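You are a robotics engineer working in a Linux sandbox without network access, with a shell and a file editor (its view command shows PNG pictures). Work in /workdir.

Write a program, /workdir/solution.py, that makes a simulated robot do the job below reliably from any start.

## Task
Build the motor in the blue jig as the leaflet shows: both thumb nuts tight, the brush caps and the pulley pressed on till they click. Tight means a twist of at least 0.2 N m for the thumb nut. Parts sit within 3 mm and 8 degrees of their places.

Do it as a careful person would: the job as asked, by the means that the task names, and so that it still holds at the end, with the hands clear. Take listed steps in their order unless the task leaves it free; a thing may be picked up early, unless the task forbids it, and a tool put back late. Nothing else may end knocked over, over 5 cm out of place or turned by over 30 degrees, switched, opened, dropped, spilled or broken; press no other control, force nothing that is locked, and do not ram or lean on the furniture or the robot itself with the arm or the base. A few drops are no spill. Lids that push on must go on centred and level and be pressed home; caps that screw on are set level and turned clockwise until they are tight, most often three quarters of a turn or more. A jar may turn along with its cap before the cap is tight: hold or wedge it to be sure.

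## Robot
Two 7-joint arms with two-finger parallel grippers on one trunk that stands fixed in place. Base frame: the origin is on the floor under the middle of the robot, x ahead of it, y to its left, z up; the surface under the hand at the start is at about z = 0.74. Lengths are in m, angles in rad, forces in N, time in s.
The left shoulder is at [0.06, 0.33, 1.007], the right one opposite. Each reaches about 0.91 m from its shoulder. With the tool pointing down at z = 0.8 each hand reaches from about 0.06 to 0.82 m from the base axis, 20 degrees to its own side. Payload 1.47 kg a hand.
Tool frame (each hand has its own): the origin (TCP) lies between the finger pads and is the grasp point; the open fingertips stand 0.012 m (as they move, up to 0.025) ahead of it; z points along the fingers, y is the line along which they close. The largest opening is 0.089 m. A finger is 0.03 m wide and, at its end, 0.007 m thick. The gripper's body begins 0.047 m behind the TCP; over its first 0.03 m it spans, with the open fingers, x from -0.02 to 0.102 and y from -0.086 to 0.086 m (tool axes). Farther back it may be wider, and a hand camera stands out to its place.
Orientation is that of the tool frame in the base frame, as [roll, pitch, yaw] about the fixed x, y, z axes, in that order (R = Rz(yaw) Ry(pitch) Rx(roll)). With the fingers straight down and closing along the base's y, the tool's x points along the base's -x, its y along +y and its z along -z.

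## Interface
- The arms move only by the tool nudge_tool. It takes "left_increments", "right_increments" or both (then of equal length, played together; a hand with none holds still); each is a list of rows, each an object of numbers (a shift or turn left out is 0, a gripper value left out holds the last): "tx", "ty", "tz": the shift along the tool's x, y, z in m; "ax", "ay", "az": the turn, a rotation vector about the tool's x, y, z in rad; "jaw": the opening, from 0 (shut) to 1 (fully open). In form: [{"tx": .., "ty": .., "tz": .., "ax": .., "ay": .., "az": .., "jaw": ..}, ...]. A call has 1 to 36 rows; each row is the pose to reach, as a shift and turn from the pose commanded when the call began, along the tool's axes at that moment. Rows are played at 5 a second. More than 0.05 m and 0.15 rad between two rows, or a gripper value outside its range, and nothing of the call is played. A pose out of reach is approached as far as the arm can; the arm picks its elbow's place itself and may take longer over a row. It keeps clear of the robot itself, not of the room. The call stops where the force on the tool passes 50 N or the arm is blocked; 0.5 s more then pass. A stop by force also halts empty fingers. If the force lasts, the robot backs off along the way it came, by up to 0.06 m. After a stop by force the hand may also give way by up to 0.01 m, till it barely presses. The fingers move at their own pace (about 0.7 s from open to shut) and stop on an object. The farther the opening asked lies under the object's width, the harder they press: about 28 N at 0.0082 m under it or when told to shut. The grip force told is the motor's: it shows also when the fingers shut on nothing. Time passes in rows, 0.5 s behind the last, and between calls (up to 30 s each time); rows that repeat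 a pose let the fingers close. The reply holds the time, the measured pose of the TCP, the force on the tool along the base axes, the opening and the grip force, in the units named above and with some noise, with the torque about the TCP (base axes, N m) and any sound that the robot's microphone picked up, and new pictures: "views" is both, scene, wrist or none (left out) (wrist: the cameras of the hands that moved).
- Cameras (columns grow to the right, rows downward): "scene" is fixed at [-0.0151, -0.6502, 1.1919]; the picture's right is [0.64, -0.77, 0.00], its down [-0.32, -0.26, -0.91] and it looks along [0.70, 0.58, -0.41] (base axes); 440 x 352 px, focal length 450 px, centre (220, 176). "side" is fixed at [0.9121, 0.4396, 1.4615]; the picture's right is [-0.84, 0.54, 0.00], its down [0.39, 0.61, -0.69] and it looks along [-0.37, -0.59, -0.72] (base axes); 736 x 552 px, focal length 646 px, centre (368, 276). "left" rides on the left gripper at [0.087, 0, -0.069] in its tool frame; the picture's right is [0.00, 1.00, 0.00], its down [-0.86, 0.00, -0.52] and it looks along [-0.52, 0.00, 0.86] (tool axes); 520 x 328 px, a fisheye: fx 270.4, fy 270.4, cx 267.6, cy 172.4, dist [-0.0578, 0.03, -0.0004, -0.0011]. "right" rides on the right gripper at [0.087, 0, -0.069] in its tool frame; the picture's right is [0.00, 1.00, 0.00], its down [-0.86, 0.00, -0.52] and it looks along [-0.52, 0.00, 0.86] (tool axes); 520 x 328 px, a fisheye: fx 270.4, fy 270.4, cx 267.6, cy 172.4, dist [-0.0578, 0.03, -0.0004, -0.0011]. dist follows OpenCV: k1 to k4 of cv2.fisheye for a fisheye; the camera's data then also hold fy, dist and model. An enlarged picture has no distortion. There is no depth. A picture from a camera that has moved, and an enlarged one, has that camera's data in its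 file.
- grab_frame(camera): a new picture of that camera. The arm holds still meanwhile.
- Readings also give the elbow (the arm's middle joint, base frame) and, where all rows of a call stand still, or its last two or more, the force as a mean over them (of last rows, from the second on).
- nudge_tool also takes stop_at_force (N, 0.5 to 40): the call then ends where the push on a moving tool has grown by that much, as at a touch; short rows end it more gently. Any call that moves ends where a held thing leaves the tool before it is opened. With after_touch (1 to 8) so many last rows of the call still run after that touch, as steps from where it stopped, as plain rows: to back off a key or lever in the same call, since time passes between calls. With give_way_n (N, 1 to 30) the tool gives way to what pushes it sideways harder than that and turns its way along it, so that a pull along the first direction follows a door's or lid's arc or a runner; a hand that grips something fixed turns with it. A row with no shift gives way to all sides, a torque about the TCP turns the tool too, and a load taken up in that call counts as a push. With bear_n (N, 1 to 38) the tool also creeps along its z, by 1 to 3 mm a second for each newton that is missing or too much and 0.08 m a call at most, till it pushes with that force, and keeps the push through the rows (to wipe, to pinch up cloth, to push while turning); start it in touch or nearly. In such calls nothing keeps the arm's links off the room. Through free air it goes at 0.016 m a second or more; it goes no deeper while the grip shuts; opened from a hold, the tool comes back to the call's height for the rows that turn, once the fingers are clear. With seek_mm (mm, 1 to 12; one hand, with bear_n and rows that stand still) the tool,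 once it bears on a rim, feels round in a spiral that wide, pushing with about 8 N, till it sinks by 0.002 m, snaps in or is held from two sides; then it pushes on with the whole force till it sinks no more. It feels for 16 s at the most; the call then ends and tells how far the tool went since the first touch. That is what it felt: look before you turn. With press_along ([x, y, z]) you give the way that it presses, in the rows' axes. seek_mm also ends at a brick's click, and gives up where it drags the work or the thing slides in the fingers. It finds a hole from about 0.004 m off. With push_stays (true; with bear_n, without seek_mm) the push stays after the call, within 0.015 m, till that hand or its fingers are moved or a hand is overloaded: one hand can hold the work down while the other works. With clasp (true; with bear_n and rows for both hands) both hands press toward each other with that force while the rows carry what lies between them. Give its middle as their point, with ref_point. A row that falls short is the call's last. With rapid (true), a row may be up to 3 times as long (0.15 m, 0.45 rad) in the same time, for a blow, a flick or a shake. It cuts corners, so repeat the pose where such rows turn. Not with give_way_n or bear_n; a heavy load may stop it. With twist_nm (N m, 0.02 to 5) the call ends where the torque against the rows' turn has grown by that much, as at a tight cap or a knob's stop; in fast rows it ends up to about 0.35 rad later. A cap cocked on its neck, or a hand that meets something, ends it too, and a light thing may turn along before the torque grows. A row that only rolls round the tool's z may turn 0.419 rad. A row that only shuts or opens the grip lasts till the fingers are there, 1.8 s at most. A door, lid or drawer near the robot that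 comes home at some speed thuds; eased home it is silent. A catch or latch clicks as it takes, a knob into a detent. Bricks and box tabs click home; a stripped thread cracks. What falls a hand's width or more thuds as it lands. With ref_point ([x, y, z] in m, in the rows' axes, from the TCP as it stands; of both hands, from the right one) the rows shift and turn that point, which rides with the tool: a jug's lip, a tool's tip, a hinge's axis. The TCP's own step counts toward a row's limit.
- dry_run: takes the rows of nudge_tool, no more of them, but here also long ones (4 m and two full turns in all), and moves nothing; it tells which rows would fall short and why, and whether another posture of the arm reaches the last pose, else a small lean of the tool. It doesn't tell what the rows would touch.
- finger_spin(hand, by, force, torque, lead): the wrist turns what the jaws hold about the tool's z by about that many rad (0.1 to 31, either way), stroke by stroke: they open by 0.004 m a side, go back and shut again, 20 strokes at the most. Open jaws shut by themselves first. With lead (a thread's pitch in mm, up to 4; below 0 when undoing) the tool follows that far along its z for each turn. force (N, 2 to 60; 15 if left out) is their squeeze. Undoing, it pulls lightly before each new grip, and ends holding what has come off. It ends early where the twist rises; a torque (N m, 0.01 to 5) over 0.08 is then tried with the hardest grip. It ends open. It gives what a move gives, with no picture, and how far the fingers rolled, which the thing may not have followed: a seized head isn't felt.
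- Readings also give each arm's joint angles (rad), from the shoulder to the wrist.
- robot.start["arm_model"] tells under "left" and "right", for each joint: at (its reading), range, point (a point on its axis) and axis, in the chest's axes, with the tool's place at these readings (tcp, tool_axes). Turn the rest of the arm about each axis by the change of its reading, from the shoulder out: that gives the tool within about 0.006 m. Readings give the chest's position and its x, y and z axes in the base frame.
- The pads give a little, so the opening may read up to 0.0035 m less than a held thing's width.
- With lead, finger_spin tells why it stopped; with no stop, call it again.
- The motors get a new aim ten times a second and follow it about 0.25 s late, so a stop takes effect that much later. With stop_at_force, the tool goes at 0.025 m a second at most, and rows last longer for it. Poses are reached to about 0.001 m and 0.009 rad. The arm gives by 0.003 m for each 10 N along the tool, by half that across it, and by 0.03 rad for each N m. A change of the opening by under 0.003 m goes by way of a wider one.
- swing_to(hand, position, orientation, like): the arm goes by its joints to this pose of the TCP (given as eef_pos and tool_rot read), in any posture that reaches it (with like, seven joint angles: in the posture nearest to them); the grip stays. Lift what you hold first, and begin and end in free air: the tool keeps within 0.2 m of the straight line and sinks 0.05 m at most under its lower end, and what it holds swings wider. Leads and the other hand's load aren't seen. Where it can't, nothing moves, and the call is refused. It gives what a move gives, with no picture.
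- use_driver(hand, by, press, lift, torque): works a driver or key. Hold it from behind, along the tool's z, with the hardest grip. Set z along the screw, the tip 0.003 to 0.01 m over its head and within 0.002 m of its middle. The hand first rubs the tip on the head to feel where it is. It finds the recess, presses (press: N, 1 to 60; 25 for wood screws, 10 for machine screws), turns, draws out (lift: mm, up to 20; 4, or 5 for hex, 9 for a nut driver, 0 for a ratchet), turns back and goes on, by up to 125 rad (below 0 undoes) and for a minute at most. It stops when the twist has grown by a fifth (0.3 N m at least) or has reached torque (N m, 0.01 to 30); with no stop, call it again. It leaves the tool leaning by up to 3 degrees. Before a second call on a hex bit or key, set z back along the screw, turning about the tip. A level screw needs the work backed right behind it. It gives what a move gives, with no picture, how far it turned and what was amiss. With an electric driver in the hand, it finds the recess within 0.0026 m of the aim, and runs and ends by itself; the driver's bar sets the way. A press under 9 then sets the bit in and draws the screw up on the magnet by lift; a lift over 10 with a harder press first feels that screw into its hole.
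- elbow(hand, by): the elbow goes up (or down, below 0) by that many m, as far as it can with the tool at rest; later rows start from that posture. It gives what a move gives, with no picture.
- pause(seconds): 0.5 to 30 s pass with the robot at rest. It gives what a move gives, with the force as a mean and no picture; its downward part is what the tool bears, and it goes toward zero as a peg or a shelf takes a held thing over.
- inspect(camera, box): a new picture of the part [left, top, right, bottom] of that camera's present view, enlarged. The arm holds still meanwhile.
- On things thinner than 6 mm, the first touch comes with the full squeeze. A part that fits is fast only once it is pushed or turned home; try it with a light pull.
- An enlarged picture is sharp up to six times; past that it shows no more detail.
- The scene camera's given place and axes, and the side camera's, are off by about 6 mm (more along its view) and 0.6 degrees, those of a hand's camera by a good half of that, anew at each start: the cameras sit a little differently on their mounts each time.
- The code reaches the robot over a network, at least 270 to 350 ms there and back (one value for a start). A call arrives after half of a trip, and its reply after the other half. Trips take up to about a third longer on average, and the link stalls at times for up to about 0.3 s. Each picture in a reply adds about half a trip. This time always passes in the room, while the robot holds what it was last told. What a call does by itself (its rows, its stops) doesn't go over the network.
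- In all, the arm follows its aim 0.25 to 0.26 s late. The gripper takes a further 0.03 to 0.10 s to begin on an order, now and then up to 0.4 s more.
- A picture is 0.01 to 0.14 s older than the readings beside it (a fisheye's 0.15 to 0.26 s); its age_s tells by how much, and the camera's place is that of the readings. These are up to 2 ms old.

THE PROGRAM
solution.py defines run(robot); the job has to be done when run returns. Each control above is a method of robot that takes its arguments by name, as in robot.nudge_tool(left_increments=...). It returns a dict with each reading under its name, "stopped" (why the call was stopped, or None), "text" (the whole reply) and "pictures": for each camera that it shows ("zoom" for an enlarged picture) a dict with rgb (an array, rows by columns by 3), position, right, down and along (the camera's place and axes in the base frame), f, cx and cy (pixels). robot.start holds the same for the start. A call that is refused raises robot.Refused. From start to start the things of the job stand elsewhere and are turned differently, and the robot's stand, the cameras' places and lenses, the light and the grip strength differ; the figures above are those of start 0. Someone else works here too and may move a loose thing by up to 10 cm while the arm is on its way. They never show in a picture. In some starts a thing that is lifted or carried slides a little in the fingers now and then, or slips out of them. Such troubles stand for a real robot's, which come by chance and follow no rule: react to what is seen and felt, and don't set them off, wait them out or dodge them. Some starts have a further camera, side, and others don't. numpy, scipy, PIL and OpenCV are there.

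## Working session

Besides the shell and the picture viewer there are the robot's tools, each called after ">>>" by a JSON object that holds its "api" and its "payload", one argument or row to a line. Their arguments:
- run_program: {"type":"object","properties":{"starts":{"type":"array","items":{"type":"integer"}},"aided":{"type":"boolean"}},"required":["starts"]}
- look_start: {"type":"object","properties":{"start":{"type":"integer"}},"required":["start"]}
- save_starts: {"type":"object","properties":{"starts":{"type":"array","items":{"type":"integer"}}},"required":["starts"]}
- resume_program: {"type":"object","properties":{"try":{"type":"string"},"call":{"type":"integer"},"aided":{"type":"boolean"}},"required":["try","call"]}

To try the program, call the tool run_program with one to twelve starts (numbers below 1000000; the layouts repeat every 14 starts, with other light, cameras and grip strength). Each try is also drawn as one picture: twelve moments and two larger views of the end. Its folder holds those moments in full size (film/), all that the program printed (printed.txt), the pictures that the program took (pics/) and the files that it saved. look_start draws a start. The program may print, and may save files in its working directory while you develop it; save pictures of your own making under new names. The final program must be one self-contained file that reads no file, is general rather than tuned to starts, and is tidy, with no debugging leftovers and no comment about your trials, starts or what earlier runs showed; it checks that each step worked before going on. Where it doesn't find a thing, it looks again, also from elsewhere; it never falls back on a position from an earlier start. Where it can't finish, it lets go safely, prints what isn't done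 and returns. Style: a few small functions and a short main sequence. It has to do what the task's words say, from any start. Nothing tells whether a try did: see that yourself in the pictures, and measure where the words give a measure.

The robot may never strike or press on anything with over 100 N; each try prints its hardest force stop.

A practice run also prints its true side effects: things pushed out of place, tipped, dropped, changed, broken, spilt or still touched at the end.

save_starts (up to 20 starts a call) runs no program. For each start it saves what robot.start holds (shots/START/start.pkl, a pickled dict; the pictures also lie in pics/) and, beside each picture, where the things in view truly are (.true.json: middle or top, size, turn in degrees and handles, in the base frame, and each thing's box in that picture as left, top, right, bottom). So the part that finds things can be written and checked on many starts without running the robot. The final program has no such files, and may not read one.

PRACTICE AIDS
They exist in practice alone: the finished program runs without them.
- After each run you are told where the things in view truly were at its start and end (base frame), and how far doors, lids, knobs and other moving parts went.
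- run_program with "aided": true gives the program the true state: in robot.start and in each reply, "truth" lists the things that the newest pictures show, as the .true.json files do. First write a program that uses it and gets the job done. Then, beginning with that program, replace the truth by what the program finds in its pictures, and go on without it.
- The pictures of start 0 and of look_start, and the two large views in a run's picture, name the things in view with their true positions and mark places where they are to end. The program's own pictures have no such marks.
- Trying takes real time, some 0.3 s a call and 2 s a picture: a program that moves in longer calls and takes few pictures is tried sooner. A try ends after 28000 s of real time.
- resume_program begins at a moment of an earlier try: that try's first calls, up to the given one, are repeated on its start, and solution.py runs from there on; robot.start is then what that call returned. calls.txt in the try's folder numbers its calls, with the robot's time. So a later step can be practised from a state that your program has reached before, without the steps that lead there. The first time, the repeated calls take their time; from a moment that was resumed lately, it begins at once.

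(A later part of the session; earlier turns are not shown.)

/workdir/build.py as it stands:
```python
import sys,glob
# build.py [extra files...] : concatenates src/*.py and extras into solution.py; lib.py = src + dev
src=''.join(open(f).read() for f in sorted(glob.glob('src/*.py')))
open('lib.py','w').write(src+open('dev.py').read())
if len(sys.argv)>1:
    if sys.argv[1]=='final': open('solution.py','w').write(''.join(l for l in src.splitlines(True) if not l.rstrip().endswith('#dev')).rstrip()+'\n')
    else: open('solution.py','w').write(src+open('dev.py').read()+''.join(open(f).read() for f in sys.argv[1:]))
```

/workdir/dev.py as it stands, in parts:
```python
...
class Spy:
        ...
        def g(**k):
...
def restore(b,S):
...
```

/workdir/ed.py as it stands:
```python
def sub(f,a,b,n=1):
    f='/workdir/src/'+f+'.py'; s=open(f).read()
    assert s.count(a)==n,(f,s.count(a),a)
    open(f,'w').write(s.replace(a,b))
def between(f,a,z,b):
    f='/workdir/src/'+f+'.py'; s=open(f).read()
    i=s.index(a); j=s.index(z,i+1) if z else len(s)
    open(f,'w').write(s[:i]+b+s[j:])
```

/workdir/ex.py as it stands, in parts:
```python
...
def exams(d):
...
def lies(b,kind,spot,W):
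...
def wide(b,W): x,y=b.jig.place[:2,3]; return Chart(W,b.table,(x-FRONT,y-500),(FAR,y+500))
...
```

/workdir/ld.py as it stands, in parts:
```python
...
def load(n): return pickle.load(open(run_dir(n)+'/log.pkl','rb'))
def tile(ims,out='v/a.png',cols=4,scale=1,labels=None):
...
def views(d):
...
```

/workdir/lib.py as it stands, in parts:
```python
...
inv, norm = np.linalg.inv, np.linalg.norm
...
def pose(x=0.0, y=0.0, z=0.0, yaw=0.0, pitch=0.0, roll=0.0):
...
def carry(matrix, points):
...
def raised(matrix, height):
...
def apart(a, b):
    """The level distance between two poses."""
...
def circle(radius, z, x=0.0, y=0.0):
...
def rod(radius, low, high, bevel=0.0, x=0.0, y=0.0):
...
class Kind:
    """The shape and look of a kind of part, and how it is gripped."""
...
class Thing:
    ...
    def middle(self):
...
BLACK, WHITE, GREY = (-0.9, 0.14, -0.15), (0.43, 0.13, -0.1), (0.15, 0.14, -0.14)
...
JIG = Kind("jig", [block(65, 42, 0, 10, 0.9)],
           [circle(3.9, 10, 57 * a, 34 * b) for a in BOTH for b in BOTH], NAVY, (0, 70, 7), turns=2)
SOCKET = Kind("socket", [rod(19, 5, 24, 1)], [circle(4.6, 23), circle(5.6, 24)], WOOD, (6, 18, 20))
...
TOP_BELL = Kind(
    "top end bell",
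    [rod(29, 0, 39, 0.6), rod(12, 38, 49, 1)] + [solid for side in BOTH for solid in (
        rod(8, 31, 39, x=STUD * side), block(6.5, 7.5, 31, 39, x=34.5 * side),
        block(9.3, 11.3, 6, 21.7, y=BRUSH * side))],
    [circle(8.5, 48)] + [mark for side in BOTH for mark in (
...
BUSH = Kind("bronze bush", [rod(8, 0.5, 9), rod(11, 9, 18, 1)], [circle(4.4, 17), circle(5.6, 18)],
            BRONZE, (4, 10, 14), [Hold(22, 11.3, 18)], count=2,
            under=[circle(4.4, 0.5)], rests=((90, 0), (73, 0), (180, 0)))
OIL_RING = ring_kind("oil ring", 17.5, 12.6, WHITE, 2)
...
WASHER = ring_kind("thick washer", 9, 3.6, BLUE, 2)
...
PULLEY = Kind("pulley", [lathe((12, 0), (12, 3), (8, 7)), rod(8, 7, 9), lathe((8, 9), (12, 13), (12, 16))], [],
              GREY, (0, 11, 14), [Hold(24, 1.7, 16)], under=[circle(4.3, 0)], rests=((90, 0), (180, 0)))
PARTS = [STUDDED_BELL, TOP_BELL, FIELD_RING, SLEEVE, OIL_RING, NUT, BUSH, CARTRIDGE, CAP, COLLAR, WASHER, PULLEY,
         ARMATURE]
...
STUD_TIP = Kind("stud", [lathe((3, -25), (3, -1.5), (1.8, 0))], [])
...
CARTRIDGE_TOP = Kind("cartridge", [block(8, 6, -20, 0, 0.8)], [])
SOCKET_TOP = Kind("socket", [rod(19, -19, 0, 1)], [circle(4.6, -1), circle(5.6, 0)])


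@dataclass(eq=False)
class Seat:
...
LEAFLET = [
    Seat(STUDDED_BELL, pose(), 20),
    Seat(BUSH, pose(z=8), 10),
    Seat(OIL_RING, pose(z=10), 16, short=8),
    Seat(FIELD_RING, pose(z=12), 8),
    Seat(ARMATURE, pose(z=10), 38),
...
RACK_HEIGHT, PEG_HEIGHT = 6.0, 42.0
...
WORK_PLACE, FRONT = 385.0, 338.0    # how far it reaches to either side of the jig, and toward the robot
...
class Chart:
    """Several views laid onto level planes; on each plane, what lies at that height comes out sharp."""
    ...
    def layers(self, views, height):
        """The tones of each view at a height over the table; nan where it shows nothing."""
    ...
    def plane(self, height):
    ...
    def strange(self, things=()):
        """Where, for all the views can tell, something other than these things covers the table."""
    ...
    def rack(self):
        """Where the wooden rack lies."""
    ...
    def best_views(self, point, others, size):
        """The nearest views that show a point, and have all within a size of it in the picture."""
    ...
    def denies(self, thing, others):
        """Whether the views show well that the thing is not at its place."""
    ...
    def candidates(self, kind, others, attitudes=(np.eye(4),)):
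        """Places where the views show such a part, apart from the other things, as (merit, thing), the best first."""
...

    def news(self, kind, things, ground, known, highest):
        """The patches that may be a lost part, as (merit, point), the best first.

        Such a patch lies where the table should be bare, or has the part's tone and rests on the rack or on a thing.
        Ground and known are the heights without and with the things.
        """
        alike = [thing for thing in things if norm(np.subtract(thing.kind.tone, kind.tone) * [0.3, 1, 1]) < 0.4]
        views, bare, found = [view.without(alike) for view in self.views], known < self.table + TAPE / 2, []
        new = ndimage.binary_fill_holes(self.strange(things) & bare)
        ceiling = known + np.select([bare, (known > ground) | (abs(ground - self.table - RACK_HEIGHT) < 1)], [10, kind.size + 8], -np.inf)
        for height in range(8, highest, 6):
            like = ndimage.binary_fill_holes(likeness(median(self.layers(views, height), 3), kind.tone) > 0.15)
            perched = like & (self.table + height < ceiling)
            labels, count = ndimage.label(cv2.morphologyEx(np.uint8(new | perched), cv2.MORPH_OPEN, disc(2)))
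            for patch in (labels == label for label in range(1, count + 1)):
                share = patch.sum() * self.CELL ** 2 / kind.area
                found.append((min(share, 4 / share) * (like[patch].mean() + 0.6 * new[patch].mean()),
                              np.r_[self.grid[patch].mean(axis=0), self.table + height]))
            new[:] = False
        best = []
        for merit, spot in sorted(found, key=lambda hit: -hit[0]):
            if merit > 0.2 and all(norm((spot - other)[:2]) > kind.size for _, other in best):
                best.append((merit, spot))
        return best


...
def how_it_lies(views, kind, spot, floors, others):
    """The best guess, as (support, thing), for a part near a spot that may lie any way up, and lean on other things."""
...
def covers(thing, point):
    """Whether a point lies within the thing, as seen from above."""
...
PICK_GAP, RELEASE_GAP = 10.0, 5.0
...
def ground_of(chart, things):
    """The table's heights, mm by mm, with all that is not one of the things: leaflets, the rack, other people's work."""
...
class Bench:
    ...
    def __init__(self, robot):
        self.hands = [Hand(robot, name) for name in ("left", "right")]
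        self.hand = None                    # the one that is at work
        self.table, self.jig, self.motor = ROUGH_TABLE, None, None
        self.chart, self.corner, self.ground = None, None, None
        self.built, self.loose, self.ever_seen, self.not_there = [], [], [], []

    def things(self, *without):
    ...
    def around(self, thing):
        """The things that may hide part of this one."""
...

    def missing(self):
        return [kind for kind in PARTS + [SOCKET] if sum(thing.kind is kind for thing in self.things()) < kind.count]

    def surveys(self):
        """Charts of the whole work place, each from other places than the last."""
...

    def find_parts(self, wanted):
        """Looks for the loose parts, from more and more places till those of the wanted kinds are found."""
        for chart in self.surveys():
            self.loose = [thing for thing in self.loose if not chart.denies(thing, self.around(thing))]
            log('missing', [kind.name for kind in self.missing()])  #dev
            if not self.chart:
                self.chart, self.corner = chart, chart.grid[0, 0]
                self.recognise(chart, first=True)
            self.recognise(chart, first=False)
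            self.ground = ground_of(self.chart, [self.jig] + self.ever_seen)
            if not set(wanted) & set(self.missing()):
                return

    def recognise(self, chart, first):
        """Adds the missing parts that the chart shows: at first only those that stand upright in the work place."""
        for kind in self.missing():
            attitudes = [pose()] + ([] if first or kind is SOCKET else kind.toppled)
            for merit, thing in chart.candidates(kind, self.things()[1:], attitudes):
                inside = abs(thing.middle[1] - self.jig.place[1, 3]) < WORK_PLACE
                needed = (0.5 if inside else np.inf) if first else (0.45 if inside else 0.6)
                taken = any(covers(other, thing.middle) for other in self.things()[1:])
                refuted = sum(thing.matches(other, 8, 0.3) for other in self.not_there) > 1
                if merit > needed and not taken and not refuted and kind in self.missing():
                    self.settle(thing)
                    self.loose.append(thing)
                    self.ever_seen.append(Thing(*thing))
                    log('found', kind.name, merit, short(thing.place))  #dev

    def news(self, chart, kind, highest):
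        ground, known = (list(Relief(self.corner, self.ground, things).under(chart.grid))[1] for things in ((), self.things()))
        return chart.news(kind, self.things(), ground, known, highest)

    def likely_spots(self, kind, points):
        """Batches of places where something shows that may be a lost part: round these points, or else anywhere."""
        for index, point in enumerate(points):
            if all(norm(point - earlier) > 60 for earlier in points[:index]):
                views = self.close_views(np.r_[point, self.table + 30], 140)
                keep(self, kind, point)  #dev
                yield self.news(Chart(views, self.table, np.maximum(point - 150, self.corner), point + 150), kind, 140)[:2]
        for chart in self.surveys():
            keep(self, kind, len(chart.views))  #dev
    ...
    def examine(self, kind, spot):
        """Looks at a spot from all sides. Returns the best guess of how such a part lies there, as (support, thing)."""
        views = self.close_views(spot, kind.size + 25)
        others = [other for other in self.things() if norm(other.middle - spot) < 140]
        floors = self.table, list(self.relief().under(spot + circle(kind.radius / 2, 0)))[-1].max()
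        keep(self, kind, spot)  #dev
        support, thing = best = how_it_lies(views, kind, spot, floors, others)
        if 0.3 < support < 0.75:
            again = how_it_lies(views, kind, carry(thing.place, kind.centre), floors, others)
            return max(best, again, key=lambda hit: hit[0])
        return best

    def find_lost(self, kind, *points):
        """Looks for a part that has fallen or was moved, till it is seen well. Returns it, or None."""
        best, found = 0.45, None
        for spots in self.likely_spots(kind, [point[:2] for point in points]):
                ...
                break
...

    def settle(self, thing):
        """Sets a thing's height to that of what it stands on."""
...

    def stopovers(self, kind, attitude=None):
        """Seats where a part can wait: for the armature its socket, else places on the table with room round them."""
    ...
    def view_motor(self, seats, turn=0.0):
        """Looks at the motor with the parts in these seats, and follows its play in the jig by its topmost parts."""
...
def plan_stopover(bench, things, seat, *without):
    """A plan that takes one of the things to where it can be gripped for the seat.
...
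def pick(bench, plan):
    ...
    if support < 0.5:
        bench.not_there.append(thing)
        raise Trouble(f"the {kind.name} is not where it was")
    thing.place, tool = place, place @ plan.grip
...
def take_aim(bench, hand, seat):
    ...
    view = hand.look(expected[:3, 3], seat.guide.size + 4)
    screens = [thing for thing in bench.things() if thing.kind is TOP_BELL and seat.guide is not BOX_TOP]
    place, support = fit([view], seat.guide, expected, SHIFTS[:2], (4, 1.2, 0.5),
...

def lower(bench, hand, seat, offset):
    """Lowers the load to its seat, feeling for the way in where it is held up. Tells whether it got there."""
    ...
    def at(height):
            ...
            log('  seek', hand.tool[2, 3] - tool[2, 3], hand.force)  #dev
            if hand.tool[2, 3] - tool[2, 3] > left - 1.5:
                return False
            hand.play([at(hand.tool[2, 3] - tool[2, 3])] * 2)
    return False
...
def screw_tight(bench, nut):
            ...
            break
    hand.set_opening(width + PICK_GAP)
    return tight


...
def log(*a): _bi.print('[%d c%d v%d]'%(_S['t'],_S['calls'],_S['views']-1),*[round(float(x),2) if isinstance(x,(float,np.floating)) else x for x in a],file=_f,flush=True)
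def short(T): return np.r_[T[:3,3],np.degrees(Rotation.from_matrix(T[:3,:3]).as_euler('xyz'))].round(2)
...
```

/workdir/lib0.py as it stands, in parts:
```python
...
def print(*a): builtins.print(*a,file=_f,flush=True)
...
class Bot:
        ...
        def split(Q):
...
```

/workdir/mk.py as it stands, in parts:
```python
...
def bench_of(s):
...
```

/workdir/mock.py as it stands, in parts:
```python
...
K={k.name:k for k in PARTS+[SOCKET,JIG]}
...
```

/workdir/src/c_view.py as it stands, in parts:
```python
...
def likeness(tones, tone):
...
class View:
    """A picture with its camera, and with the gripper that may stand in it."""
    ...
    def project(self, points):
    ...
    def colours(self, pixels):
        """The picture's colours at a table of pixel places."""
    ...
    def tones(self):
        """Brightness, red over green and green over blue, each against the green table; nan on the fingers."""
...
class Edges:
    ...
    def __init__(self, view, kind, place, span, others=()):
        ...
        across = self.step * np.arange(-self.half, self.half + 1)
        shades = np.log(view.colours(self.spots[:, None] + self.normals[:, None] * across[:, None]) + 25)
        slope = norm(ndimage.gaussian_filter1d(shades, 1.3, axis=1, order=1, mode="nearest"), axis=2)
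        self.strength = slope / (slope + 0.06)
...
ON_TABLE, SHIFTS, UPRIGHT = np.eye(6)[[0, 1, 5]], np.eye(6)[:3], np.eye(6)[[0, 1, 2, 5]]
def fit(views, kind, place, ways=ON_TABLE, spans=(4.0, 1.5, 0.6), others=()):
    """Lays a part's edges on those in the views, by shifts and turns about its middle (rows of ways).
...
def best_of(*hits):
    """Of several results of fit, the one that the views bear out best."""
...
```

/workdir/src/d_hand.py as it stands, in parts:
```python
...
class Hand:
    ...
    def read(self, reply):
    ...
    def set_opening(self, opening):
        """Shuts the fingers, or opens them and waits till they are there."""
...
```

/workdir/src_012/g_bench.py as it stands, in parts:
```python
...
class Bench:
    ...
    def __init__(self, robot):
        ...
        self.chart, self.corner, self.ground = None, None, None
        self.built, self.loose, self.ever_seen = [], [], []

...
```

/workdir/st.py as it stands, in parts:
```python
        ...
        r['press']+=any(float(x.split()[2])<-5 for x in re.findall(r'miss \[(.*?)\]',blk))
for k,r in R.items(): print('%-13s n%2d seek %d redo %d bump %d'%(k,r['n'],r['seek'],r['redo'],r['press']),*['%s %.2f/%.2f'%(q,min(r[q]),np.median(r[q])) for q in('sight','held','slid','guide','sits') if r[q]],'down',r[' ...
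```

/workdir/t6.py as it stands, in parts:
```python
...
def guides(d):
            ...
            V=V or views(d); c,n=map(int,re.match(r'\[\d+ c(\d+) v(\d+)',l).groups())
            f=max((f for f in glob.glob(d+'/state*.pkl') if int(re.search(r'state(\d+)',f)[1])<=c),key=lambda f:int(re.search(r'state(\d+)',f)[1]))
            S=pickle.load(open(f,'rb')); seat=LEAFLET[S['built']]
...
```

```bash
cd /workdir && export OMP_NUM_THREADS=1 && cat > e2.py <<'E'
from ed import *
sub('b_parts','''SOCKET_TOP = Kind("socket", [rod(19, -19, 0, 1)], [circle(4.6, -1), circle(5.6, 0)])
''','''SOCKET_TOP = Kind("socket", [rod(19, -19, 0, 1)], [circle(4.6, -1), circle(5.6, 0)])
# What may hide some of them.
SCREENS = {TOP_BELL: replace(TOP_BELL, solids=TOP_BELL.solids[:2]), BUSH: BUSH, WASHER: WASHER}
''')
between('h_work','    screens = [thing','def lower','''    screens = [Thing(SCREENS[kind], place) for kind, place in bench.things() if kind in SCREENS]
    screens.append(Thing(seat.kind, view.tool @ hand.load.place))
    place, support = best_of(*(fit([view], seat.guide, expected, SHIFTS[:2], (span, 1, 0.5), screens) for span in (1.5, 3.5)))
    log('  guide', seat.guide.name, support, (place - expected)[:2, 3])  #dev
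    return (place - expected)[:2, 3] * (support > 0.6)


''')
sub('h_work','''            if hand.tool[2, 3] - tool[2, 3] > left - 1.5:
                return False
''','''            beside_stud = seat.guide is STUD_TIP and apart(hand.tool, at(left)) > 4.5
            if beside_stud or hand.tool[2, 3] - tool[2, 3] > left - 1.5:
                return False
''')
sub('h_work','''    hand.set_opening(width + PICK_GAP)
    return tight''','''    hand.set_opening(width + PICK_GAP)
    bench.view_motor(bench.built)
    return tight''')
E
python3 e2.py; python3 build.py; cat > t7.py <<'E'
from ex import *
G=pickle.load(open('v/guides.pkl','rb')); R={}
for d,pic,cam,tool,m,k,l in G:
    v=View(pic,cam,tool,20); seat=LEAFLET[k]; E=raised(m@seat.place,seat.entry); g=seat.guide
    scr=[Thing(SCREENS[s.kind],m@s.place) for s in LEAFLET[:k] if s.kind in SCREENS]
    P,s=best_of(*(fit([v],g,E,SHIFTS[:2],(sp,1,.5),scr) for sp in (1.5,3.5)))
    old=np.array(re.search(r'\[([^]]*)\]$',l.strip())[1].split(),float)
    if s<.8 or norm((P-E)[:2,3]-old)>.5: print(d,seat.kind.name,round(s,2),(P-E)[:2,3],l.strip()[-32:])
E
python3 t7.py; cat runs/021_start55/printed.txt; grep -n "oil ring" runs/021_start55/out.txt | cut -c1-150; ls runs/021_start55 | grep state | tr '\n' ' '
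```

```text
46 bronze bush 0.98 [0.43 0.21]   guide shaft 0.75 [-0.66  0.16]
46 brush cartridge 0.4 [-1.75 -1.82] ide brush box 0.41 [-3.96 -1.83]
46 brush cartridge 0.0 [0.26 1.74] uide brush box 0.0 [-3.74 -3.01]
47 brush cartridge 0.78 [ 1.75 -3.06] ide brush box 0.77 [ 1.73 -3.05]
47 brush cartridge 0.77 [-0.55 -0.43] ide brush box 0.52 [-0.49 -0.42]
52 thumb nut 0.99 [-1.26 -0.22]    guide stud 0.85 [-2.27 -0.48]
53 brush cartridge 0.91 [-0.59 -1.54] ide brush box 0.85 [ 1.87 -1.12]
54 thumb nut 0.91 [-1.76  0.47]    guide stud 0.66 [ 4.41 -2.42]
57 thumb nut 0.99 [-1.68 -0.3 ] ]   guide stud 0.7 [ 4.77 -3.24]
57 thumb nut 0.98 [-1.44  1.09] 8]   guide stud 0.88 [0.33 0.59]
58 brush cartridge 0.91 [0.25 1.51] guide brush box 0.87 [1.25 1.47]
Looking again, as the bronze bush slipped out of the fingers.
Looking again, as the stud sleeve slipped out of the fingers.
Looking again, as the stud sleeve slipped out of the fingers.
Looking again, as no oil ring was found that a hand can bring to its place.
Looking again, as the brush cartridge slipped out of the fingers.
Looking again, as the pulley slipped out of the fingers.
The motor is built.
6:[137 c76 v35] missing ['studded end bell', 'top end bell', 'field ring', 'stud sleeve', 'oil ring', 'thumb nut', 'bronze bush', 'brush cartridge', '
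24:[137 c76 v35]    cand oil ring 0.55 0.54 [762.52 294.62 736.86   0.     0.     0.  ]
25:[137 c76 v35]    cand oil ring 0.48 0.58 [452.42  -5.13 739.47   0.     0.     0.  ]
26:[137 c76 v35]    cand oil ring 0.31 0.22 [537.81 384.39 750.04   0.     0.     0.  ]
27:[137 c76 v35]    cand oil ring 0.29 0.41 [ 543.32 -482.12  739.3     0.      0.      0.  ]
28:[137 c76 v35]    cand oil ring 0.26 0.2 [551.58 480.8  738.26   0.     0.     0.  ]
29:[137 c76 v35]    cand oil ring 0.25 0.19 [600.96 384.82 742.     0.     0.     0.  ]
73:[137 c76 v35]    cand oil ring 0.55 0.54 [762.52 294.62 736.86   0.     0.     0.  ]
74:[137 c76 v35]    cand oil ring 0.48 0.58 [452.42  -5.13 739.47   0.     0.     0.  ]
75:[137 c76 v35]    cand oil ring 0.31 0.22 [537.81 384.39 750.04   0.     0.     0.  ]
76:[137 c76 v35]    cand oil ring 0.29 0.41 [ 543.32 -482.12  739.3     0.      0.      0.  ]
77:[137 c76 v35]    cand oil ring 0.26 0.2 [551.58 480.8  738.26   0.     0.     0.  ]
78:[137 c76 v35]    cand oil ring 0.25 0.19 [600.96 384.82 742.     0.     0.     0.  ]
79:[137 c76 v35]    cand oil ring 0.44 0.62 [ 797.92 -349.41  764.64   93.23   90.      0.  ]
80:[137 c76 v35]    cand oil ring 0.43 0.5 [756.28 293.12 753.1  160.7   90.     0.  ]
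81:[137 c76 v35]    cand oil ring 0.36 0.35 [ 792.81 -441.33  761.03    3.09   90.      0.  ]
82:[137 c76 v35]    cand oil ring 0.32 0.47 [923.3  346.28 746.8  -78.22  90.     0.  ]
83:[137 c76 v35]    cand oil ring 0.31 0.42 [803.52  42.84 761.56 141.98  90.     0.  ]
84:[137 c76 v35]    cand oil ring 0.31 0.53 [799.4  336.47 767.19 -88.59  90.     0.  ]
85:[137 c76 v35] found oil ring 0.51 [ 797.92 -349.41  757.46   93.23   90.      0.  ]
86:[137 c76 v35] found oil ring 0.48 [452.42  -5.13 739.96   0.     0.     0.  ]
157:[371 c164 v66] STEP oil ring left 2.37 grip [ 0.   26.02  0.    0.  ] from [452.  -5. 740.   0.   0. -45.] to [565.   6. 760.   0.   0. -60.] real
254:[828 c339 v124] TROUBLE no oil ring was found that a hand can bring to its place
256:[915 c381 v144] missing ['oil ring']
257:[915 c381 v144]    cand oil ring 0.52 0.54 [762.77 294.71 737.31   0.     0.     0.  ]
258:[915 c381 v144]    cand oil ring 0.33 0.33 [ 544.74 -484.02  735.49    0.      0.      0.  ]
259:[915 c381 v144]    cand oil ring 0.24 0.22 [537.64 385.99 751.24   0.     0.     0.  ]
260:[915 c381 v144]    cand oil ring 0.22 0.24 [ 884.72 -209.01  740.58    0.      0.      0.  ]
261:[915 c381 v144]    cand oil ring 0.22 0.15 [ 499.44 -310.2   732.04    0.      0.      0.  ]
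262:[915 c381 v144]    cand oil ring 0.22 0.27 [570.89 480.01 749.87   0.     0.     0.  ]
263:[915 c381 v144]    cand oil ring 0.44 0.52 [748.68 288.67 754.44 -23.08  90.     0.  ]
264:[915 c381 v144]    cand oil ring 0.37 0.44 [ 803.83 -444.38  757.56  146.47   90.      0.  ]
265:[915 c381 v144]    cand oil ring 0.36 0.57 [ 796.32 -347.63  766.82   97.93   90.      0.  ]
266:[915 c381 v144]    cand oil ring 0.34 0.42 [ 525.84 -483.38  757.28    2.62   90.      0.  ]
267:[915 c381 v144]    cand oil ring 0.32 0.39 [ 784.67 -162.74  762.65   -2.44   90.      0.  ]
268:[915 c381 v144]    cand oil ring 0.32 0.39 [ 805.33 -122.02  755.76  166.46   90.      0.  ]
269:[915 c381 v144] found oil ring 0.46 [762.77 294.71 739.96   0.     0.     0.  ]
270:[915 c381 v144] STEP oil ring left 5.52 grip [-10.    26.02   0.     0.  ] from [763. 295. 740.   0.   0.   0.] to [565.   4. 847.   0.   0. -30.]
state123.pkl state164.pkl state178.pkl state191.pkl state204.pkl state220.pkl state235.pkl state321.pkl state339.pkl state394.pkl state450.pkl state469.pkl state483.pkl state515.pkl state546.pkl state561.pkl state599.pkl state615.pkl state631.pkl state98.pkl 
```

```bash
cd /workdir && for d in runs/01[79]_* runs/02*; do echo -n "${d: -2}: "; grep " found " $d/out.txt | grep -v TROUBLE | sed -E 's/.*v([0-9]+)\] found //; s/[][]/ /g' | awk '{n=NF; s=$(n-6); if(s<0.6)printf "%s %s %.2f (%d,%d); ",$1,$2,s,$(n-5),$(n-4)}'; grep -h "missing" $d/out.txt | grep -v "studded end bell', 'top" | sed -E 's/ c[0-9]+ v[0-9]+//' | tr '\n' ' '; echo; done; cat > t9.py <<'E'
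from ex import *
V=views('runs/021_start55'); W=V[16:36]; ims=[]
for p in ((762.5,294.6,740),(452.4,-5.1,740)):
    c=Chart(W,740,(0,0),(10,10)); th=Thing(OIL_RING,pose(*p))
    for v in c.best_views(th.middle,[],20):
        q=v.project(th.middle[None])[0]; ims.append(cv2.resize(cv2.getRectSubPix(u8(v.rgb),(70,70),tuple(map(float,q))),None,fx=4,fy=4,interpolation=cv2.INTER_CUBIC))
tile(ims,cols=5)
E
python3 t9.py
```

```text
37: 
38: 
39: [216] missing ['studded end bell'] [284] missing ['studded end bell'] [363] missing ['studded end bell'] [448] missing ['studded end bell'] [526] missing ['studded end bell'] [614] missing ['studded end bell'] [695] missing ['studded end bell'] 
40: 
41: [892] missing ['bronze bush'] 
49: armature 0.56 0.56 (738,194); [717] missing ['thick washer'] 
42: [391] missing [] [1316] missing ['stud sleeve'] [1359] missing ['stud sleeve'] [1424] missing ['stud sleeve'] [1489] missing ['stud sleeve'] [1533] missing ['stud sleeve'] [1599] missing ['stud sleeve'] [1665] missing ['stud sleeve'] [1707] missing ['stud sleeve'] [1770] missing ['stud sleeve'] 
43: oil ring 0.46 (795,-397); [618] missing ['thick washer'] [884] missing [] [2046] missing ['oil ring'] [2137] missing ['oil ring'] [2182] missing ['oil ring'] [2247] missing ['oil ring'] 
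44: [468] missing [] [1577] missing ['thumb nut'] [2261] missing ['thumb nut'] [2303] missing ['thumb nut'] [2378] missing ['thumb nut'] [2453] missing ['thumb nut'] [2496] missing ['thumb nut'] [2574] missing ['thumb nut'] 
45: [1225] missing ['bronze bush', 'brush cap', 'thick washer'] 
44: 
46: 
47: 
48: 
50: 
51: [889] missing ['bronze bush'] 
52: 
53: [1272] missing ['thumb nut'] 
54: 
55: armature 0.59 0.59 (749,246); oil ring 0.51 (797,-349); oil ring 0.48 (452,-5); oil ring 0.46 (762,294); [204] missing ['pulley'] [915] missing ['oil ring'] 
56: 
57: [998] missing ['thumb nut'] 
58: 
```

View /workdir/v/a.png

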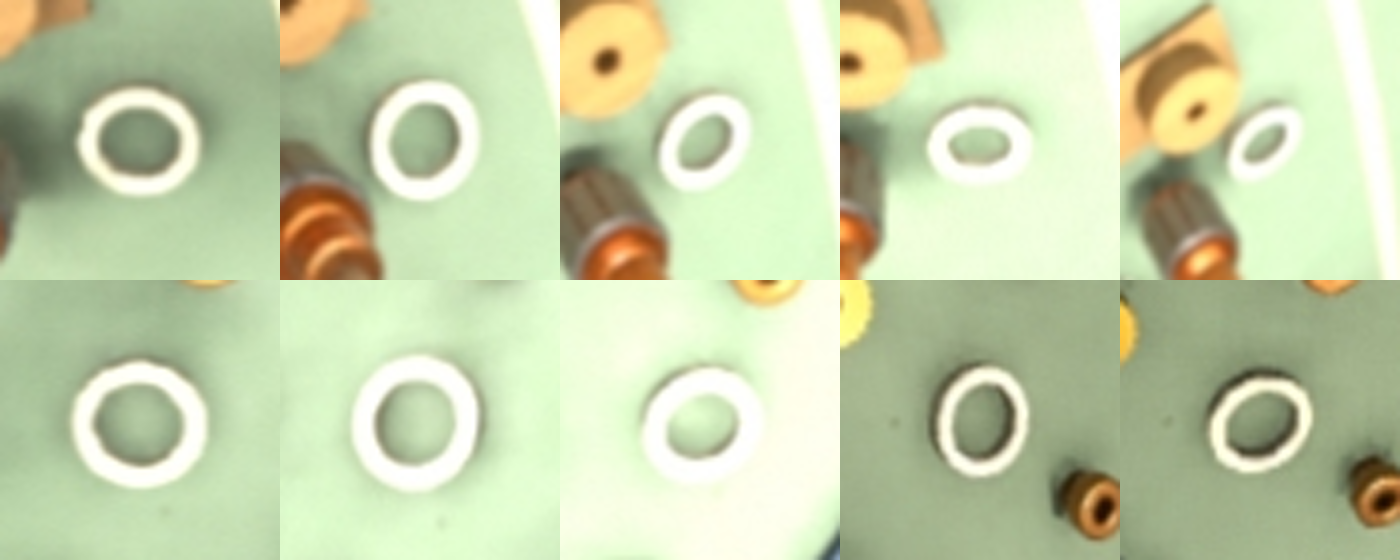

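```bash
cd /workdir && export OMP_NUM_THREADS=1 && grep -h "found socket" runs/01[79]_*/out.txt runs/02*/out.txt | awk '{printf "%s ",$6}'; cat > t10.py <<'E'
from ex import *
for d,n0 in (('51',131),('57',122),('53',131),('51',195)):
    for b,kind,p,W,n in exams('runs/021_start'+d):
        if n!=n0: continue
        lib.log=lambda *a:0
        s,th=lies(b,kind,p,W()); b.loose.append(th); seat=[s for s in LEAFLET if s.kind is kind][-1]; seat=replace(seat,place=b.motor@seat.place)
        print(d,n,round(s,2),short(th.place),th.lowest-b.table)
        for dz in (0,.5,1,-.5,-1):
            t2=Thing(kind,raised(th.place,dz)); b.loose[-1]=t2; t=time.time(); pl=plan_stopover(b,[t2],seat); print('  ',dz,pl and (round(pl.cost,1),short(pl.grip)),round(time.time()-t))
E
python3 t10.py
```

```text
0.77 0.7 0.8 0.71 0.77 0.74 0.76 0.74 0.74 0.72 0.73 0.7 0.71 0.76 0.7 0.77 0.76 0.76 0.62 0.7 0.79 0.79 
Still running in the background as job /tmp/bash_jobs.1000/c6d638e736b7 (pid 8183).
```

```bash
cd /workdir; cat /tmp/bash_jobs.1000/c6d638e736b7/stdout /tmp/bash_jobs.1000/c6d638e736b7/stderr; ps aux --sort=-%cpu | head -4
```

```text
0.77 0.7 0.8 0.71 0.77 0.74 0.76 0.74 0.74 0.72 0.73 0.7 0.71 0.76 0.7 0.77 0.76 0.76 0.62 0.7 0.79 0.79 USER       PID %CPU %MEM    VSZ   RSS TTY      STAT START   TIME COMMAND
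root      2496  0.4  0.0      0     0 ?        I    Dec22   2:17 [kdamond.0]
root         1  0.3  0.3  67228 14384 ?        S<Ll Dec22   2:22 /process_api --firecracker-init --addr 0.0.0.0:2024 --max-ws-buffer-size 32768 --block-local-connections --log-vsock-port 5002 --control-vsock-port 5001 --listen-vsock-port 2024 --tcp-readiness-only --auth-required
```

```bash
cd /workdir && kill -INT 8188; sleep 2; cat /tmp/bash_jobs.1000/c6d638e736b7/stdout
```

```text
0.77 0.7 0.8 0.71 0.77 0.74 0.76 0.74 0.74 0.72 0.73 0.7 0.71 0.76 0.7 0.77 0.76 0.76 0.62 0.7 0.79 0.79 51 131 0.89 [ 480.62   72.89  756.95 -179.86    0.03  180.  ] -1.1347949477545853
   0 None 49
   0.5 (np.float64(11.2), array([ 13.22,   0.  ,  -9.15,  -0.  ,  60.  , 180.  ])) 8
   1 (np.float64(11.2), array([ 13.22,   0.  ,  -9.15,  -0.  ,  60.  , 180.  ])) 8
   -0.5 None 48
   -1 None 53
57 122 0.85 [ 526.36   57.62  754.71  179.43   -0.64 -179.99] -0.40630133886179465
   0 (np.float64(10.0), array([ 10.96,   0.  , -11.99,  -0.  ,  60.  , 180.  ])) 11
   0.5 (np.float64(10.0), array([ 10.96,   0.  , -11.99,  -0.  ,  60.  , 180.  ])) 11
   1 (np.float64(10.0), array([ 10.96,   0.  , -11.99,  -0.  ,  60.  , 180.  ])) 10
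   -0.5 (np.float64(3.3), array([ -0.  ,   0.  , -11.73,  -0.  ,   0.  , 180.  ])) 48
   -1 None 48
53 131 0.83 [ 503.86 -194.4   754.55  179.95    0.38 -180.  ] -0.7511354420230418
   0 (np.float64(10.1), array([ 11.09,   0.  , -12.07,  -0.  ,  60.  , 180.  ])) 11
   0.5 (np.float64(10.1), array([ 11.09,   0.  , -12.07,  -0.  ,  60.  , 180.  ])) 11
   1 (np.float64(10.1), array([ 11.09,   0.  , -12.07,  -0.  ,  60.  , 180.  ])) 12
   -0.5 None 50
   -1 None 48
51 195 0.74 [ 755.31 -319.84  754.49  179.71   -0.34 -180.  ] -0.6681382280348771
   0 (np.float64(12.4), array([ 15.01,   0.  , -12.02,  -0.  ,  60.  , 180.  ])) 11
   0.5 (np.float64(12.4), array([ 15.01,   0.  , -12.02,  -0.  ,  60.  , 180.  ])) 11
   1 (np.float64(12.4), array([ 15.01,   0.  , -12.02,  -0.  ,  60.  , 180.  ])) 12
   -0.5 None 47
```

```bash
cd /workdir && export OMP_NUM_THREADS=1 && cat > e3.py <<'E'
from ed import *
sub('c_view','''        shades = np.log(view.colours(self.spots[:, None] + self.normals[:, None] * across[:, None]) + 25)
''','''        colours = view.colours(self.spots[:, None] + self.normals[:, None] * across[:, None])
        shades = np.log(colours + 25) + 0.5 * (colours / 255) ** 8      # the camera flattens what is nearly white
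''')
between('g_bench','    def find_parts','    def news','''    def find_parts(self, wanted):
        """Looks for the loose parts, from more and more places till those of the wanted kinds are found."""
        for chart in self.surveys():
            self.loose = [thing for thing in self.loose if not chart.denies(thing, self.around(thing))]
            if not self.chart:
                self.take_stock(chart)
            log('missing', [kind.name for kind in self.missing()])  #dev
            for kind in self.missing():
                self.look_closer(chart, kind)
            if not set(wanted) & set(self.missing()):
                return

    def take_stock(self, chart):
        """Notes the parts that the first chart clearly shows upright in the work place, and what else is on the table."""
        self.chart, self.corner = chart, chart.grid[0, 0]
        for kind in PARTS + [SOCKET]:
            for merit, thing in chart.candidates(kind, self.loose):
                inside = abs(thing.middle[1] - self.jig.place[1, 3]) < WORK_PLACE
                if merit > 0.55 and inside and self.lacks(kind) and not any(covers(other, thing.middle) for other in self.loose):
                    self.loose.append(self.settled(thing, np.inf))
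                    log('found', kind.name, merit, short(self.loose[-1].place))  #dev
        self.explain(self.loose)

    def explain(self, things):
        """Takes these things off the first chart's unknown obstacles."""
        self.ever_seen += [Thing(*thing) for thing in things]
        self.ground = ground_of(self.chart, [self.jig] + self.ever_seen)

    def look_closer(self, chart, kind):
        """Examines the places where the chart may show a missing part, in any attitude."""
        spots = []
        for merit, guess in chart.candidates(kind, self.things()[1:], [pose()] + kind.toppled):
            if merit > 0.3 and self.lacks(kind) and len(spots) < 4 and all(norm(guess.middle - spot) > 25 for spot in spots):
                spots.append(guess.middle)
                support, thing = self.examine(kind, carry(guess.place, kind.centre))
                log('closer', kind.name, merit, support, thing and short(thing.place))  #dev
                if support > 0.55:
                    self.loose.append(thing)
                    self.explain([thing])

''')
sub('g_bench','''    def missing(self):
        return [kind for kind in PARTS + [SOCKET] if sum(thing.kind is kind for thing in self.things()) < kind.count]
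''','''    def lacks(self, kind):
        return sum(thing.kind is kind for thing in self.things()) < kind.count

    def missing(self):
        return [kind for kind in PARTS if self.lacks(kind)]
''')
sub('g_bench','self.built, self.loose, self.ever_seen, self.not_there = [], [], [], []','self.built, self.loose, self.ever_seen = [], [], []')
sub('h_work','        bench.not_there.append(thing)\n','')
between('g_bench','    def settle(self','    def stopovers','''    def settled(self, thing, within):
        """The thing set onto the table, the rack or the jig under it, if it is seen within this height of that."""
        floor = self.table
        if covers(self.jig, thing.middle):
            floor += JIG.height
        elif thing.kind is not SOCKET and self.chart.rack[norm(self.chart.grid - thing.middle[:2], axis=2) < 2].any():
            floor += RACK_HEIGHT
        rise = floor - min(thing.lowest, thing.place[2, 3])
        return Thing(thing.kind, raised(thing.place, rise * (abs(rise) < within)))

''')
between('g_bench','        support, thing = best = how_it_lies','    def find_lost','''        support, thing = best = how_it_lies(views, kind, spot, floors, others)
        if 0.3 < support < 0.75:
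            again = how_it_lies(views, kind, carry(thing.place, kind.centre), floors, others)
            support, thing = max(best, again, key=lambda hit: hit[0])
        return support, thing and self.settled(thing, 2.5)

''')
s=open('dev.py').read()
s+='''    class _C: pass
    b.chart=c=_C(); g=b.ground[::2,::2]; c.grid=b.corner+2*np.dstack(np.indices(g.shape)); c.rack=abs(g-b.table-6)<.2; c.leaflets=g>b.table+125; b.explain=lambda t:0
'''
open('dev.py','w').write(s)
E
python3 e3.py; python3 build.py; cat mk.py; cat > t11.py <<'E'
# first surveys: merits of true and false candidates
from ex import *
if sys.argv[1]=='old':
    import inspect; exec(inspect.getsource(Edges).replace('0.5 * (colours','0 * (colours'),lib.__dict__)
for d in sys.argv[2:]:
    d='runs/021_start'+d; n=int(re.search(r'v(\d+)\] missing',open(d+'/out.txt').read())[1]); W=views(d)[n-19:n+1]
    f=min(glob.glob(d+'/state*.pkl'),key=lambda f:int(re.search(r'state(\d+)',f)[1])); b=bench_of(0); restore(b,pickle.load(open(f,'rb'))); del b.explain
    b.loose=[]; b.ever_seen=[]; M={}; lib.log=lambda *a: M.setdefault(a[1],[]).append(a[3]*a[2]**.25) if 'cand' in a[0] else 0
    b.take_stock(wide(b,W)); o=[]
    for k,m in M.items():
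        m=sorted(m)[::-1]+[0]; c=K[k].count; o.append('%s %.2f/%.2f'%(k[:5],m[c-1],m[c]))
    print(d[-2:],*o,[k.name for k in b.missing()],flush=True)
E
(python3 t11.py old 55 46 47 50 > v/o1.txt &  python3 t11.py new 55 46 47 50 > v/o2.txt; wait); paste -d'\n' v/o1.txt v/o2.txt
```

```text
# offline: first survey on the recordings -> v/w*.pkl
from sv import *
import lib,warnings; warnings.simplefilter('ignore')
class R: pass
def bench_of(s):
    r=R(); r.start=pickle.load(open('shots/%d/start.pkl'%s,'rb')); r.start.setdefault('text',''); b=Bench(r); b.hand=b.hands[0]; return b
if __name__=='__main__':
  for s in map(int,sys.argv[1:]):
    out=[]
    lib.log=lambda *a: out.append(a) if a[0]=='found' else None
    V,J=survey(s); b=bench_of(s); b.jig=Thing(JIG,J); b.table=J[2,3]; b.motor=raised(J,10); b.views_from=lambda st,**k:V; t=time.time()
    b.find_parts([])
    print(s,round(time.time()-t),'missing',[k.name for k in b.missing()],[(a[1],round(a[2],2),a[3].round().tolist()) for a in out if a[2]<.6 or abs(a[3][2]-b.table-6*(a[1]=='stud sleeve'))>1],flush=True)
    pickle.dump((b.corner,b.ground,[(t.kind.name,t.place) for t in b.loose+[b.jig]]),open('v/w%d.pkl'%s,'wb'))
55 studd 0.67/0.28 top e 0.68/0.24 field 0.62/0.19 stud  0.59/0.00 oil r 0.46/0.30 thumb 0.83/0.33 bronz 0.75/0.22 brush 0.70/0.00 brush 0.82/0.00 thrus 0.64/0.41 thick 0.79/0.00 pulle 0.18/0.17 armat 0.59/0.00 socke 0.61/0.26 ['oil ring', 'pulley']
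55 studd 0.69/0.31 top e 0.68/0.26 field 0.66/0.22 stud  0.73/0.00 oil r 0.53/0.32 thumb 0.86/0.34 bronz 0.72/0.26 brush 0.70/0.00 brush 0.82/0.00 thrus 0.68/0.41 thick 0.82/0.00 pulle 0.28/0.27 armat 0.63/0.00 socke 0.65/0.33 ['oil ring', 'pulley']
46 studd 0.79/0.30 top e 0.66/0.24 field 0.72/0.22 stud  0.75/0.00 oil r 0.78/0.32 thumb 0.85/0.29 bronz 0.79/0.33 brush 0.78/0.00 brush 0.85/0.29 thrus 0.75/0.43 thick 0.77/0.00 pulle 0.69/0.43 armat 0.71/0.00 socke 0.73/0.28 []
46 studd 0.80/0.29 top e 0.66/0.27 field 0.73/0.22 stud  0.79/0.00 oil r 0.87/0.31 thumb 0.85/0.30 bronz 0.78/0.33 brush 0.76/0.00 brush 0.86/0.30 thrus 0.76/0.43 thick 0.76/0.00 pulle 0.69/0.44 armat 0.70/0.00 socke 0.75/0.28 []
47 studd 0.68/0.25 top e 0.63/0.18 field 0.68/0.00 stud  0.72/0.00 oil r 0.77/0.31 thumb 0.79/0.28 bronz 0.74/0.27 brush 0.74/0.00 brush 0.76/0.18 thrus 0.70/0.37 thick 0.73/0.00 pulle 0.82/0.39 armat 0.63/0.00 socke 0.71/0.26 []
47 studd 0.68/0.29 top e 0.64/0.16 field 0.68/0.00 stud  0.74/0.00 oil r 0.83/0.31 thumb 0.78/0.34 bronz 0.74/0.27 brush 0.72/0.00 brush 0.77/0.23 thrus 0.71/0.35 thick 0.73/0.00 pulle 0.80/0.39 armat 0.62/0.00 socke 0.72/0.27 []
50 studd 0.75/0.31 top e 0.62/0.21 field 0.65/0.24 stud  0.74/0.00 oil r 0.84/0.30 thumb 0.82/0.31 bronz 0.71/0.32 brush 0.77/0.00 brush 0.77/0.00 thrus 0.69/0.37 thick 0.74/0.00 pulle 0.77/0.35 armat 0.67/0.00 socke 0.76/0.29 []
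50 studd 0.76/0.32 top e 0.63/0.22 field 0.65/0.23 stud  0.73/0.00 oil r 0.85/0.30 thumb 0.82/0.31 bronz 0.70/0.32 brush 0.73/0.00 brush 0.78/0.00 thrus 0.70/0.37 thick 0.76/0.00 pulle 0.80/0.36 armat 0.68/0.00 socke 0.76/0.30 []
```

```bash
cd /workdir && export OMP_NUM_THREADS=1 && grep "pulley" runs/021_start55/out.txt | head -30 | cut -c1-110 | grep -v " 90\. \|180\. "; cat > t9.py <<'E'
from ex import *
V=views('runs/021_start55'); ims=[]
for W in (V[16:36],V[36:46]):
    c=Chart(W,740,(0,0),(10,10)); th=Thing(PULLEY,pose(448,-312,740))
    for v in (c.best_views(th.middle,[],20)*2)[:5]:
        q=v.project(th.middle[None])[0]; ims.append(cv2.resize(cv2.getRectSubPix(u8(v.rgb),(90,90),tuple(map(float,q))),None,fx=3,fy=3,interpolation=cv2.INTER_CUBIC))
        q=v.project(np.array([[448,-312,756]]))[0].round().astype(int); print(v.n,v.tones[q[1],q[0]])
tile(ims,cols=5)
E
python3 t9.py
```

```text
[137 c76 v35] missing ['studded end bell', 'top end bell', 'field ring', 'stud sleeve', 'oil ring', 'thumb nut
[137 c76 v35]    cand pulley 0.48 0.2 [883.91 345.35 744.21   0.     0.     0.  ]
[137 c76 v35]    cand pulley 0.48 0.2 [921.26 345.52 744.4    0.     0.     0.  ]
[137 c76 v35]    cand pulley 0.47 0.18 [789.39 344.6  746.26   0.     0.     0.  ]
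[137 c76 v35]    cand pulley 0.45 0.17 [738.87 344.27 747.21   0.     0.     0.  ]
[137 c76 v35]    cand pulley 0.43 0.11 [ 497.63 -282.87  730.88    0.      0.      0.  ]
[137 c76 v35]    cand pulley 0.48 0.2 [883.91 345.35 744.21   0.     0.     0.  ]
[137 c76 v35]    cand pulley 0.48 0.2 [921.26 345.52 744.4    0.     0.     0.  ]
[137 c76 v35]    cand pulley 0.47 0.18 [789.39 344.6  746.26   0.     0.     0.  ]
[137 c76 v35]    cand pulley 0.45 0.17 [738.87 344.27 747.21   0.     0.     0.  ]
[137 c76 v35]    cand pulley 0.43 0.11 [ 497.63 -282.87  730.88    0.      0.      0.  ]
[204 c98 v45] missing ['pulley']
[204 c98 v45]    cand pulley 0.87 0.86 [ 448.33 -311.94  741.17    0.      0.      0.  ]
[204 c98 v45]    cand pulley 0.47 0.39 [ 539.06 -479.02  736.52    0.      0.      0.  ]
[204 c98 v45]    cand pulley 0.44 0.26 [557.3  380.92 751.14   0.     0.     0.  ]
[204 c98 v45]    cand pulley 0.43 0.11 [622.43 343.09 741.7    0.     0.     0.  ]
22 [ 0.44  0.1  -0.15]
16 [ 0.19  0.13 -0.13]
23 [ 0.21  0.13 -0.13]
26 [-0.12  0.13 -0.13]
24 [-0.1   0.12 -0.11]
44 [ 0.56  0.1  -0.25]
45 [ 0.27  0.14 -0.13]
43 [ 0.53  0.13 -0.14]
42 [-0.05  0.13 -0.11]
36 [ 0.    0.13 -0.12]
```

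View /workdir/v/a.png

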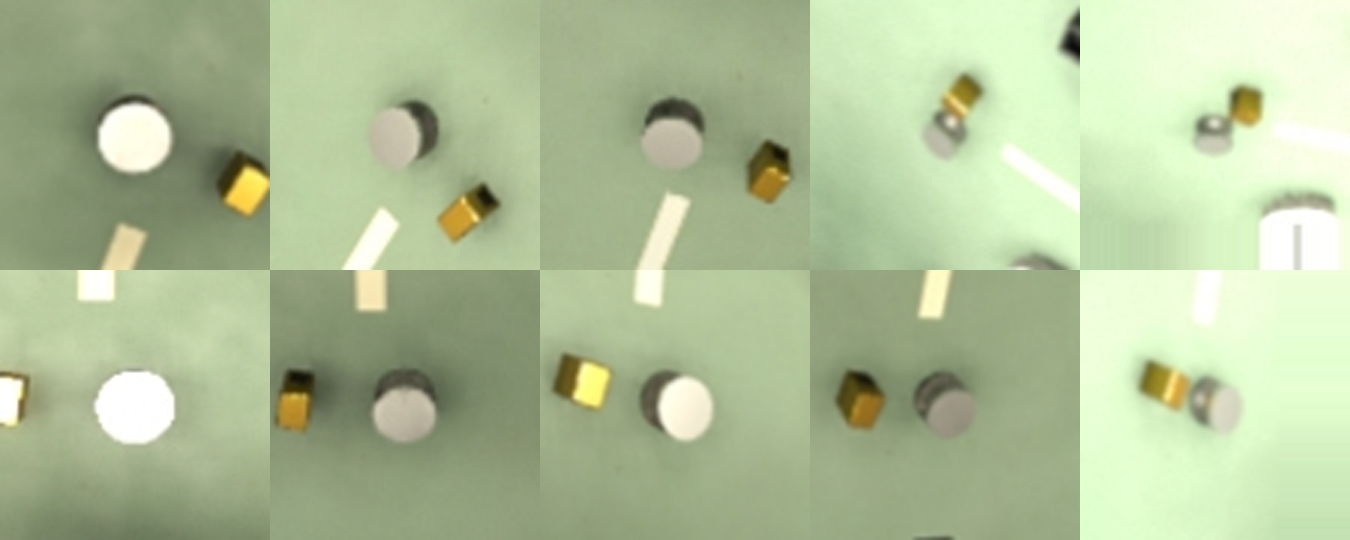

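```bash
cd /workdir && export OMP_NUM_THREADS=1 && cat > t9.py <<'E'
from ex import *
V=views('runs/021_start55'); b=bench_of(0); restore(b,pickle.load(open('runs/021_start55/state98.pkl','rb')))
c=wide(b,V[16:36]); print([(round(float(m),2),*p[:2].round().tolist()) for m,p in c.spots(PULLEY.tone,*PULLEY.patch,30)])
i,j=np.unravel_index(norm(c.grid-(448,-312),axis=2).argmin(),c.grid.shape[:2]); print(c.layers(c.views,14)[:,i,j].round(2).tolist())
t=c.plane(14); tile([u8(128+t*[100,300,300])[::-1,::-1],u8(255*c.likeness(GREY,14))[::-1,::-1],u8(255*c.leaflets+100*c.strange())[::-1,::-1]],cols=3)
E
python3 t9.py
```

```text
[(0.48, 892.0, 345.0), (0.48, 928.0, 347.0), (0.47, 798.0, 347.0), (0.45, 750.0, 345.0), (0.44, 502.0, -277.0), (0.42, 448.0, -315.0), (0.41, 718.0, 347.0), (0.4, 858.0, 347.0), (0.39, 834.0, 347.0), (0.39, 770.0, 297.0), (0.38, 794.0, -359.0), (0.38, 604.0, 383.0), (0.38, 600.0, -473.0), (0.37, 792.0, 33.0), (0.37, 650.0, 347.0), (0.36, 538.0, -473.0), (0.35, 794.0, -191.0), (0.35, 540.0, 385.0), (0.34, 536.0, 457.0), (0.33, 794.0, -383.0), (0.32, 490.0, 347.0), (0.32, 794.0, -433.0), (0.32, 624.0, 347.0), (0.32, 544.0, -423.0), (0.32, 792.0, 73.0), (0.31, 792.0, 5.0), (0.31, 792.0, 445.0), (0.3, 464.0, -9.0), (0.3, 792.0, -139.0), (0.29, 794.0, -159.0)]
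[[0.1899999976158142, 0.12999999523162842, -0.11999999731779099], [0.4300000071525574, 0.10000000149011612, -0.23999999463558197], [nan, nan, nan], [nan, nan, nan], [nan, nan, nan], [nan, nan, nan], [0.4399999976158142, 0.10000000149011612, -0.15000000596046448], [0.20999999344348907, 0.12999999523162842, -0.12999999523162842], [-0.09000000357627869, 0.10999999940395355, -0.10000000149011612], [nan, nan, nan], [-0.11999999731779099, 0.11999999731779099, -0.11999999731779099], [-0.18000000715255737, 0.12999999523162842, -0.10000000149011612], [nan, nan, nan], [-0.20999999344348907, 0.10999999940395355, -0.09000000357627869], [-0.17000000178813934, 0.10999999940395355, -0.09000000357627869], [nan, nan, nan], [-0.23999999463558197, 0.07999999821186066, -0.07000000029802322], [nan, nan, nan], [nan, nan, nan], [nan, nan, nan]]
```

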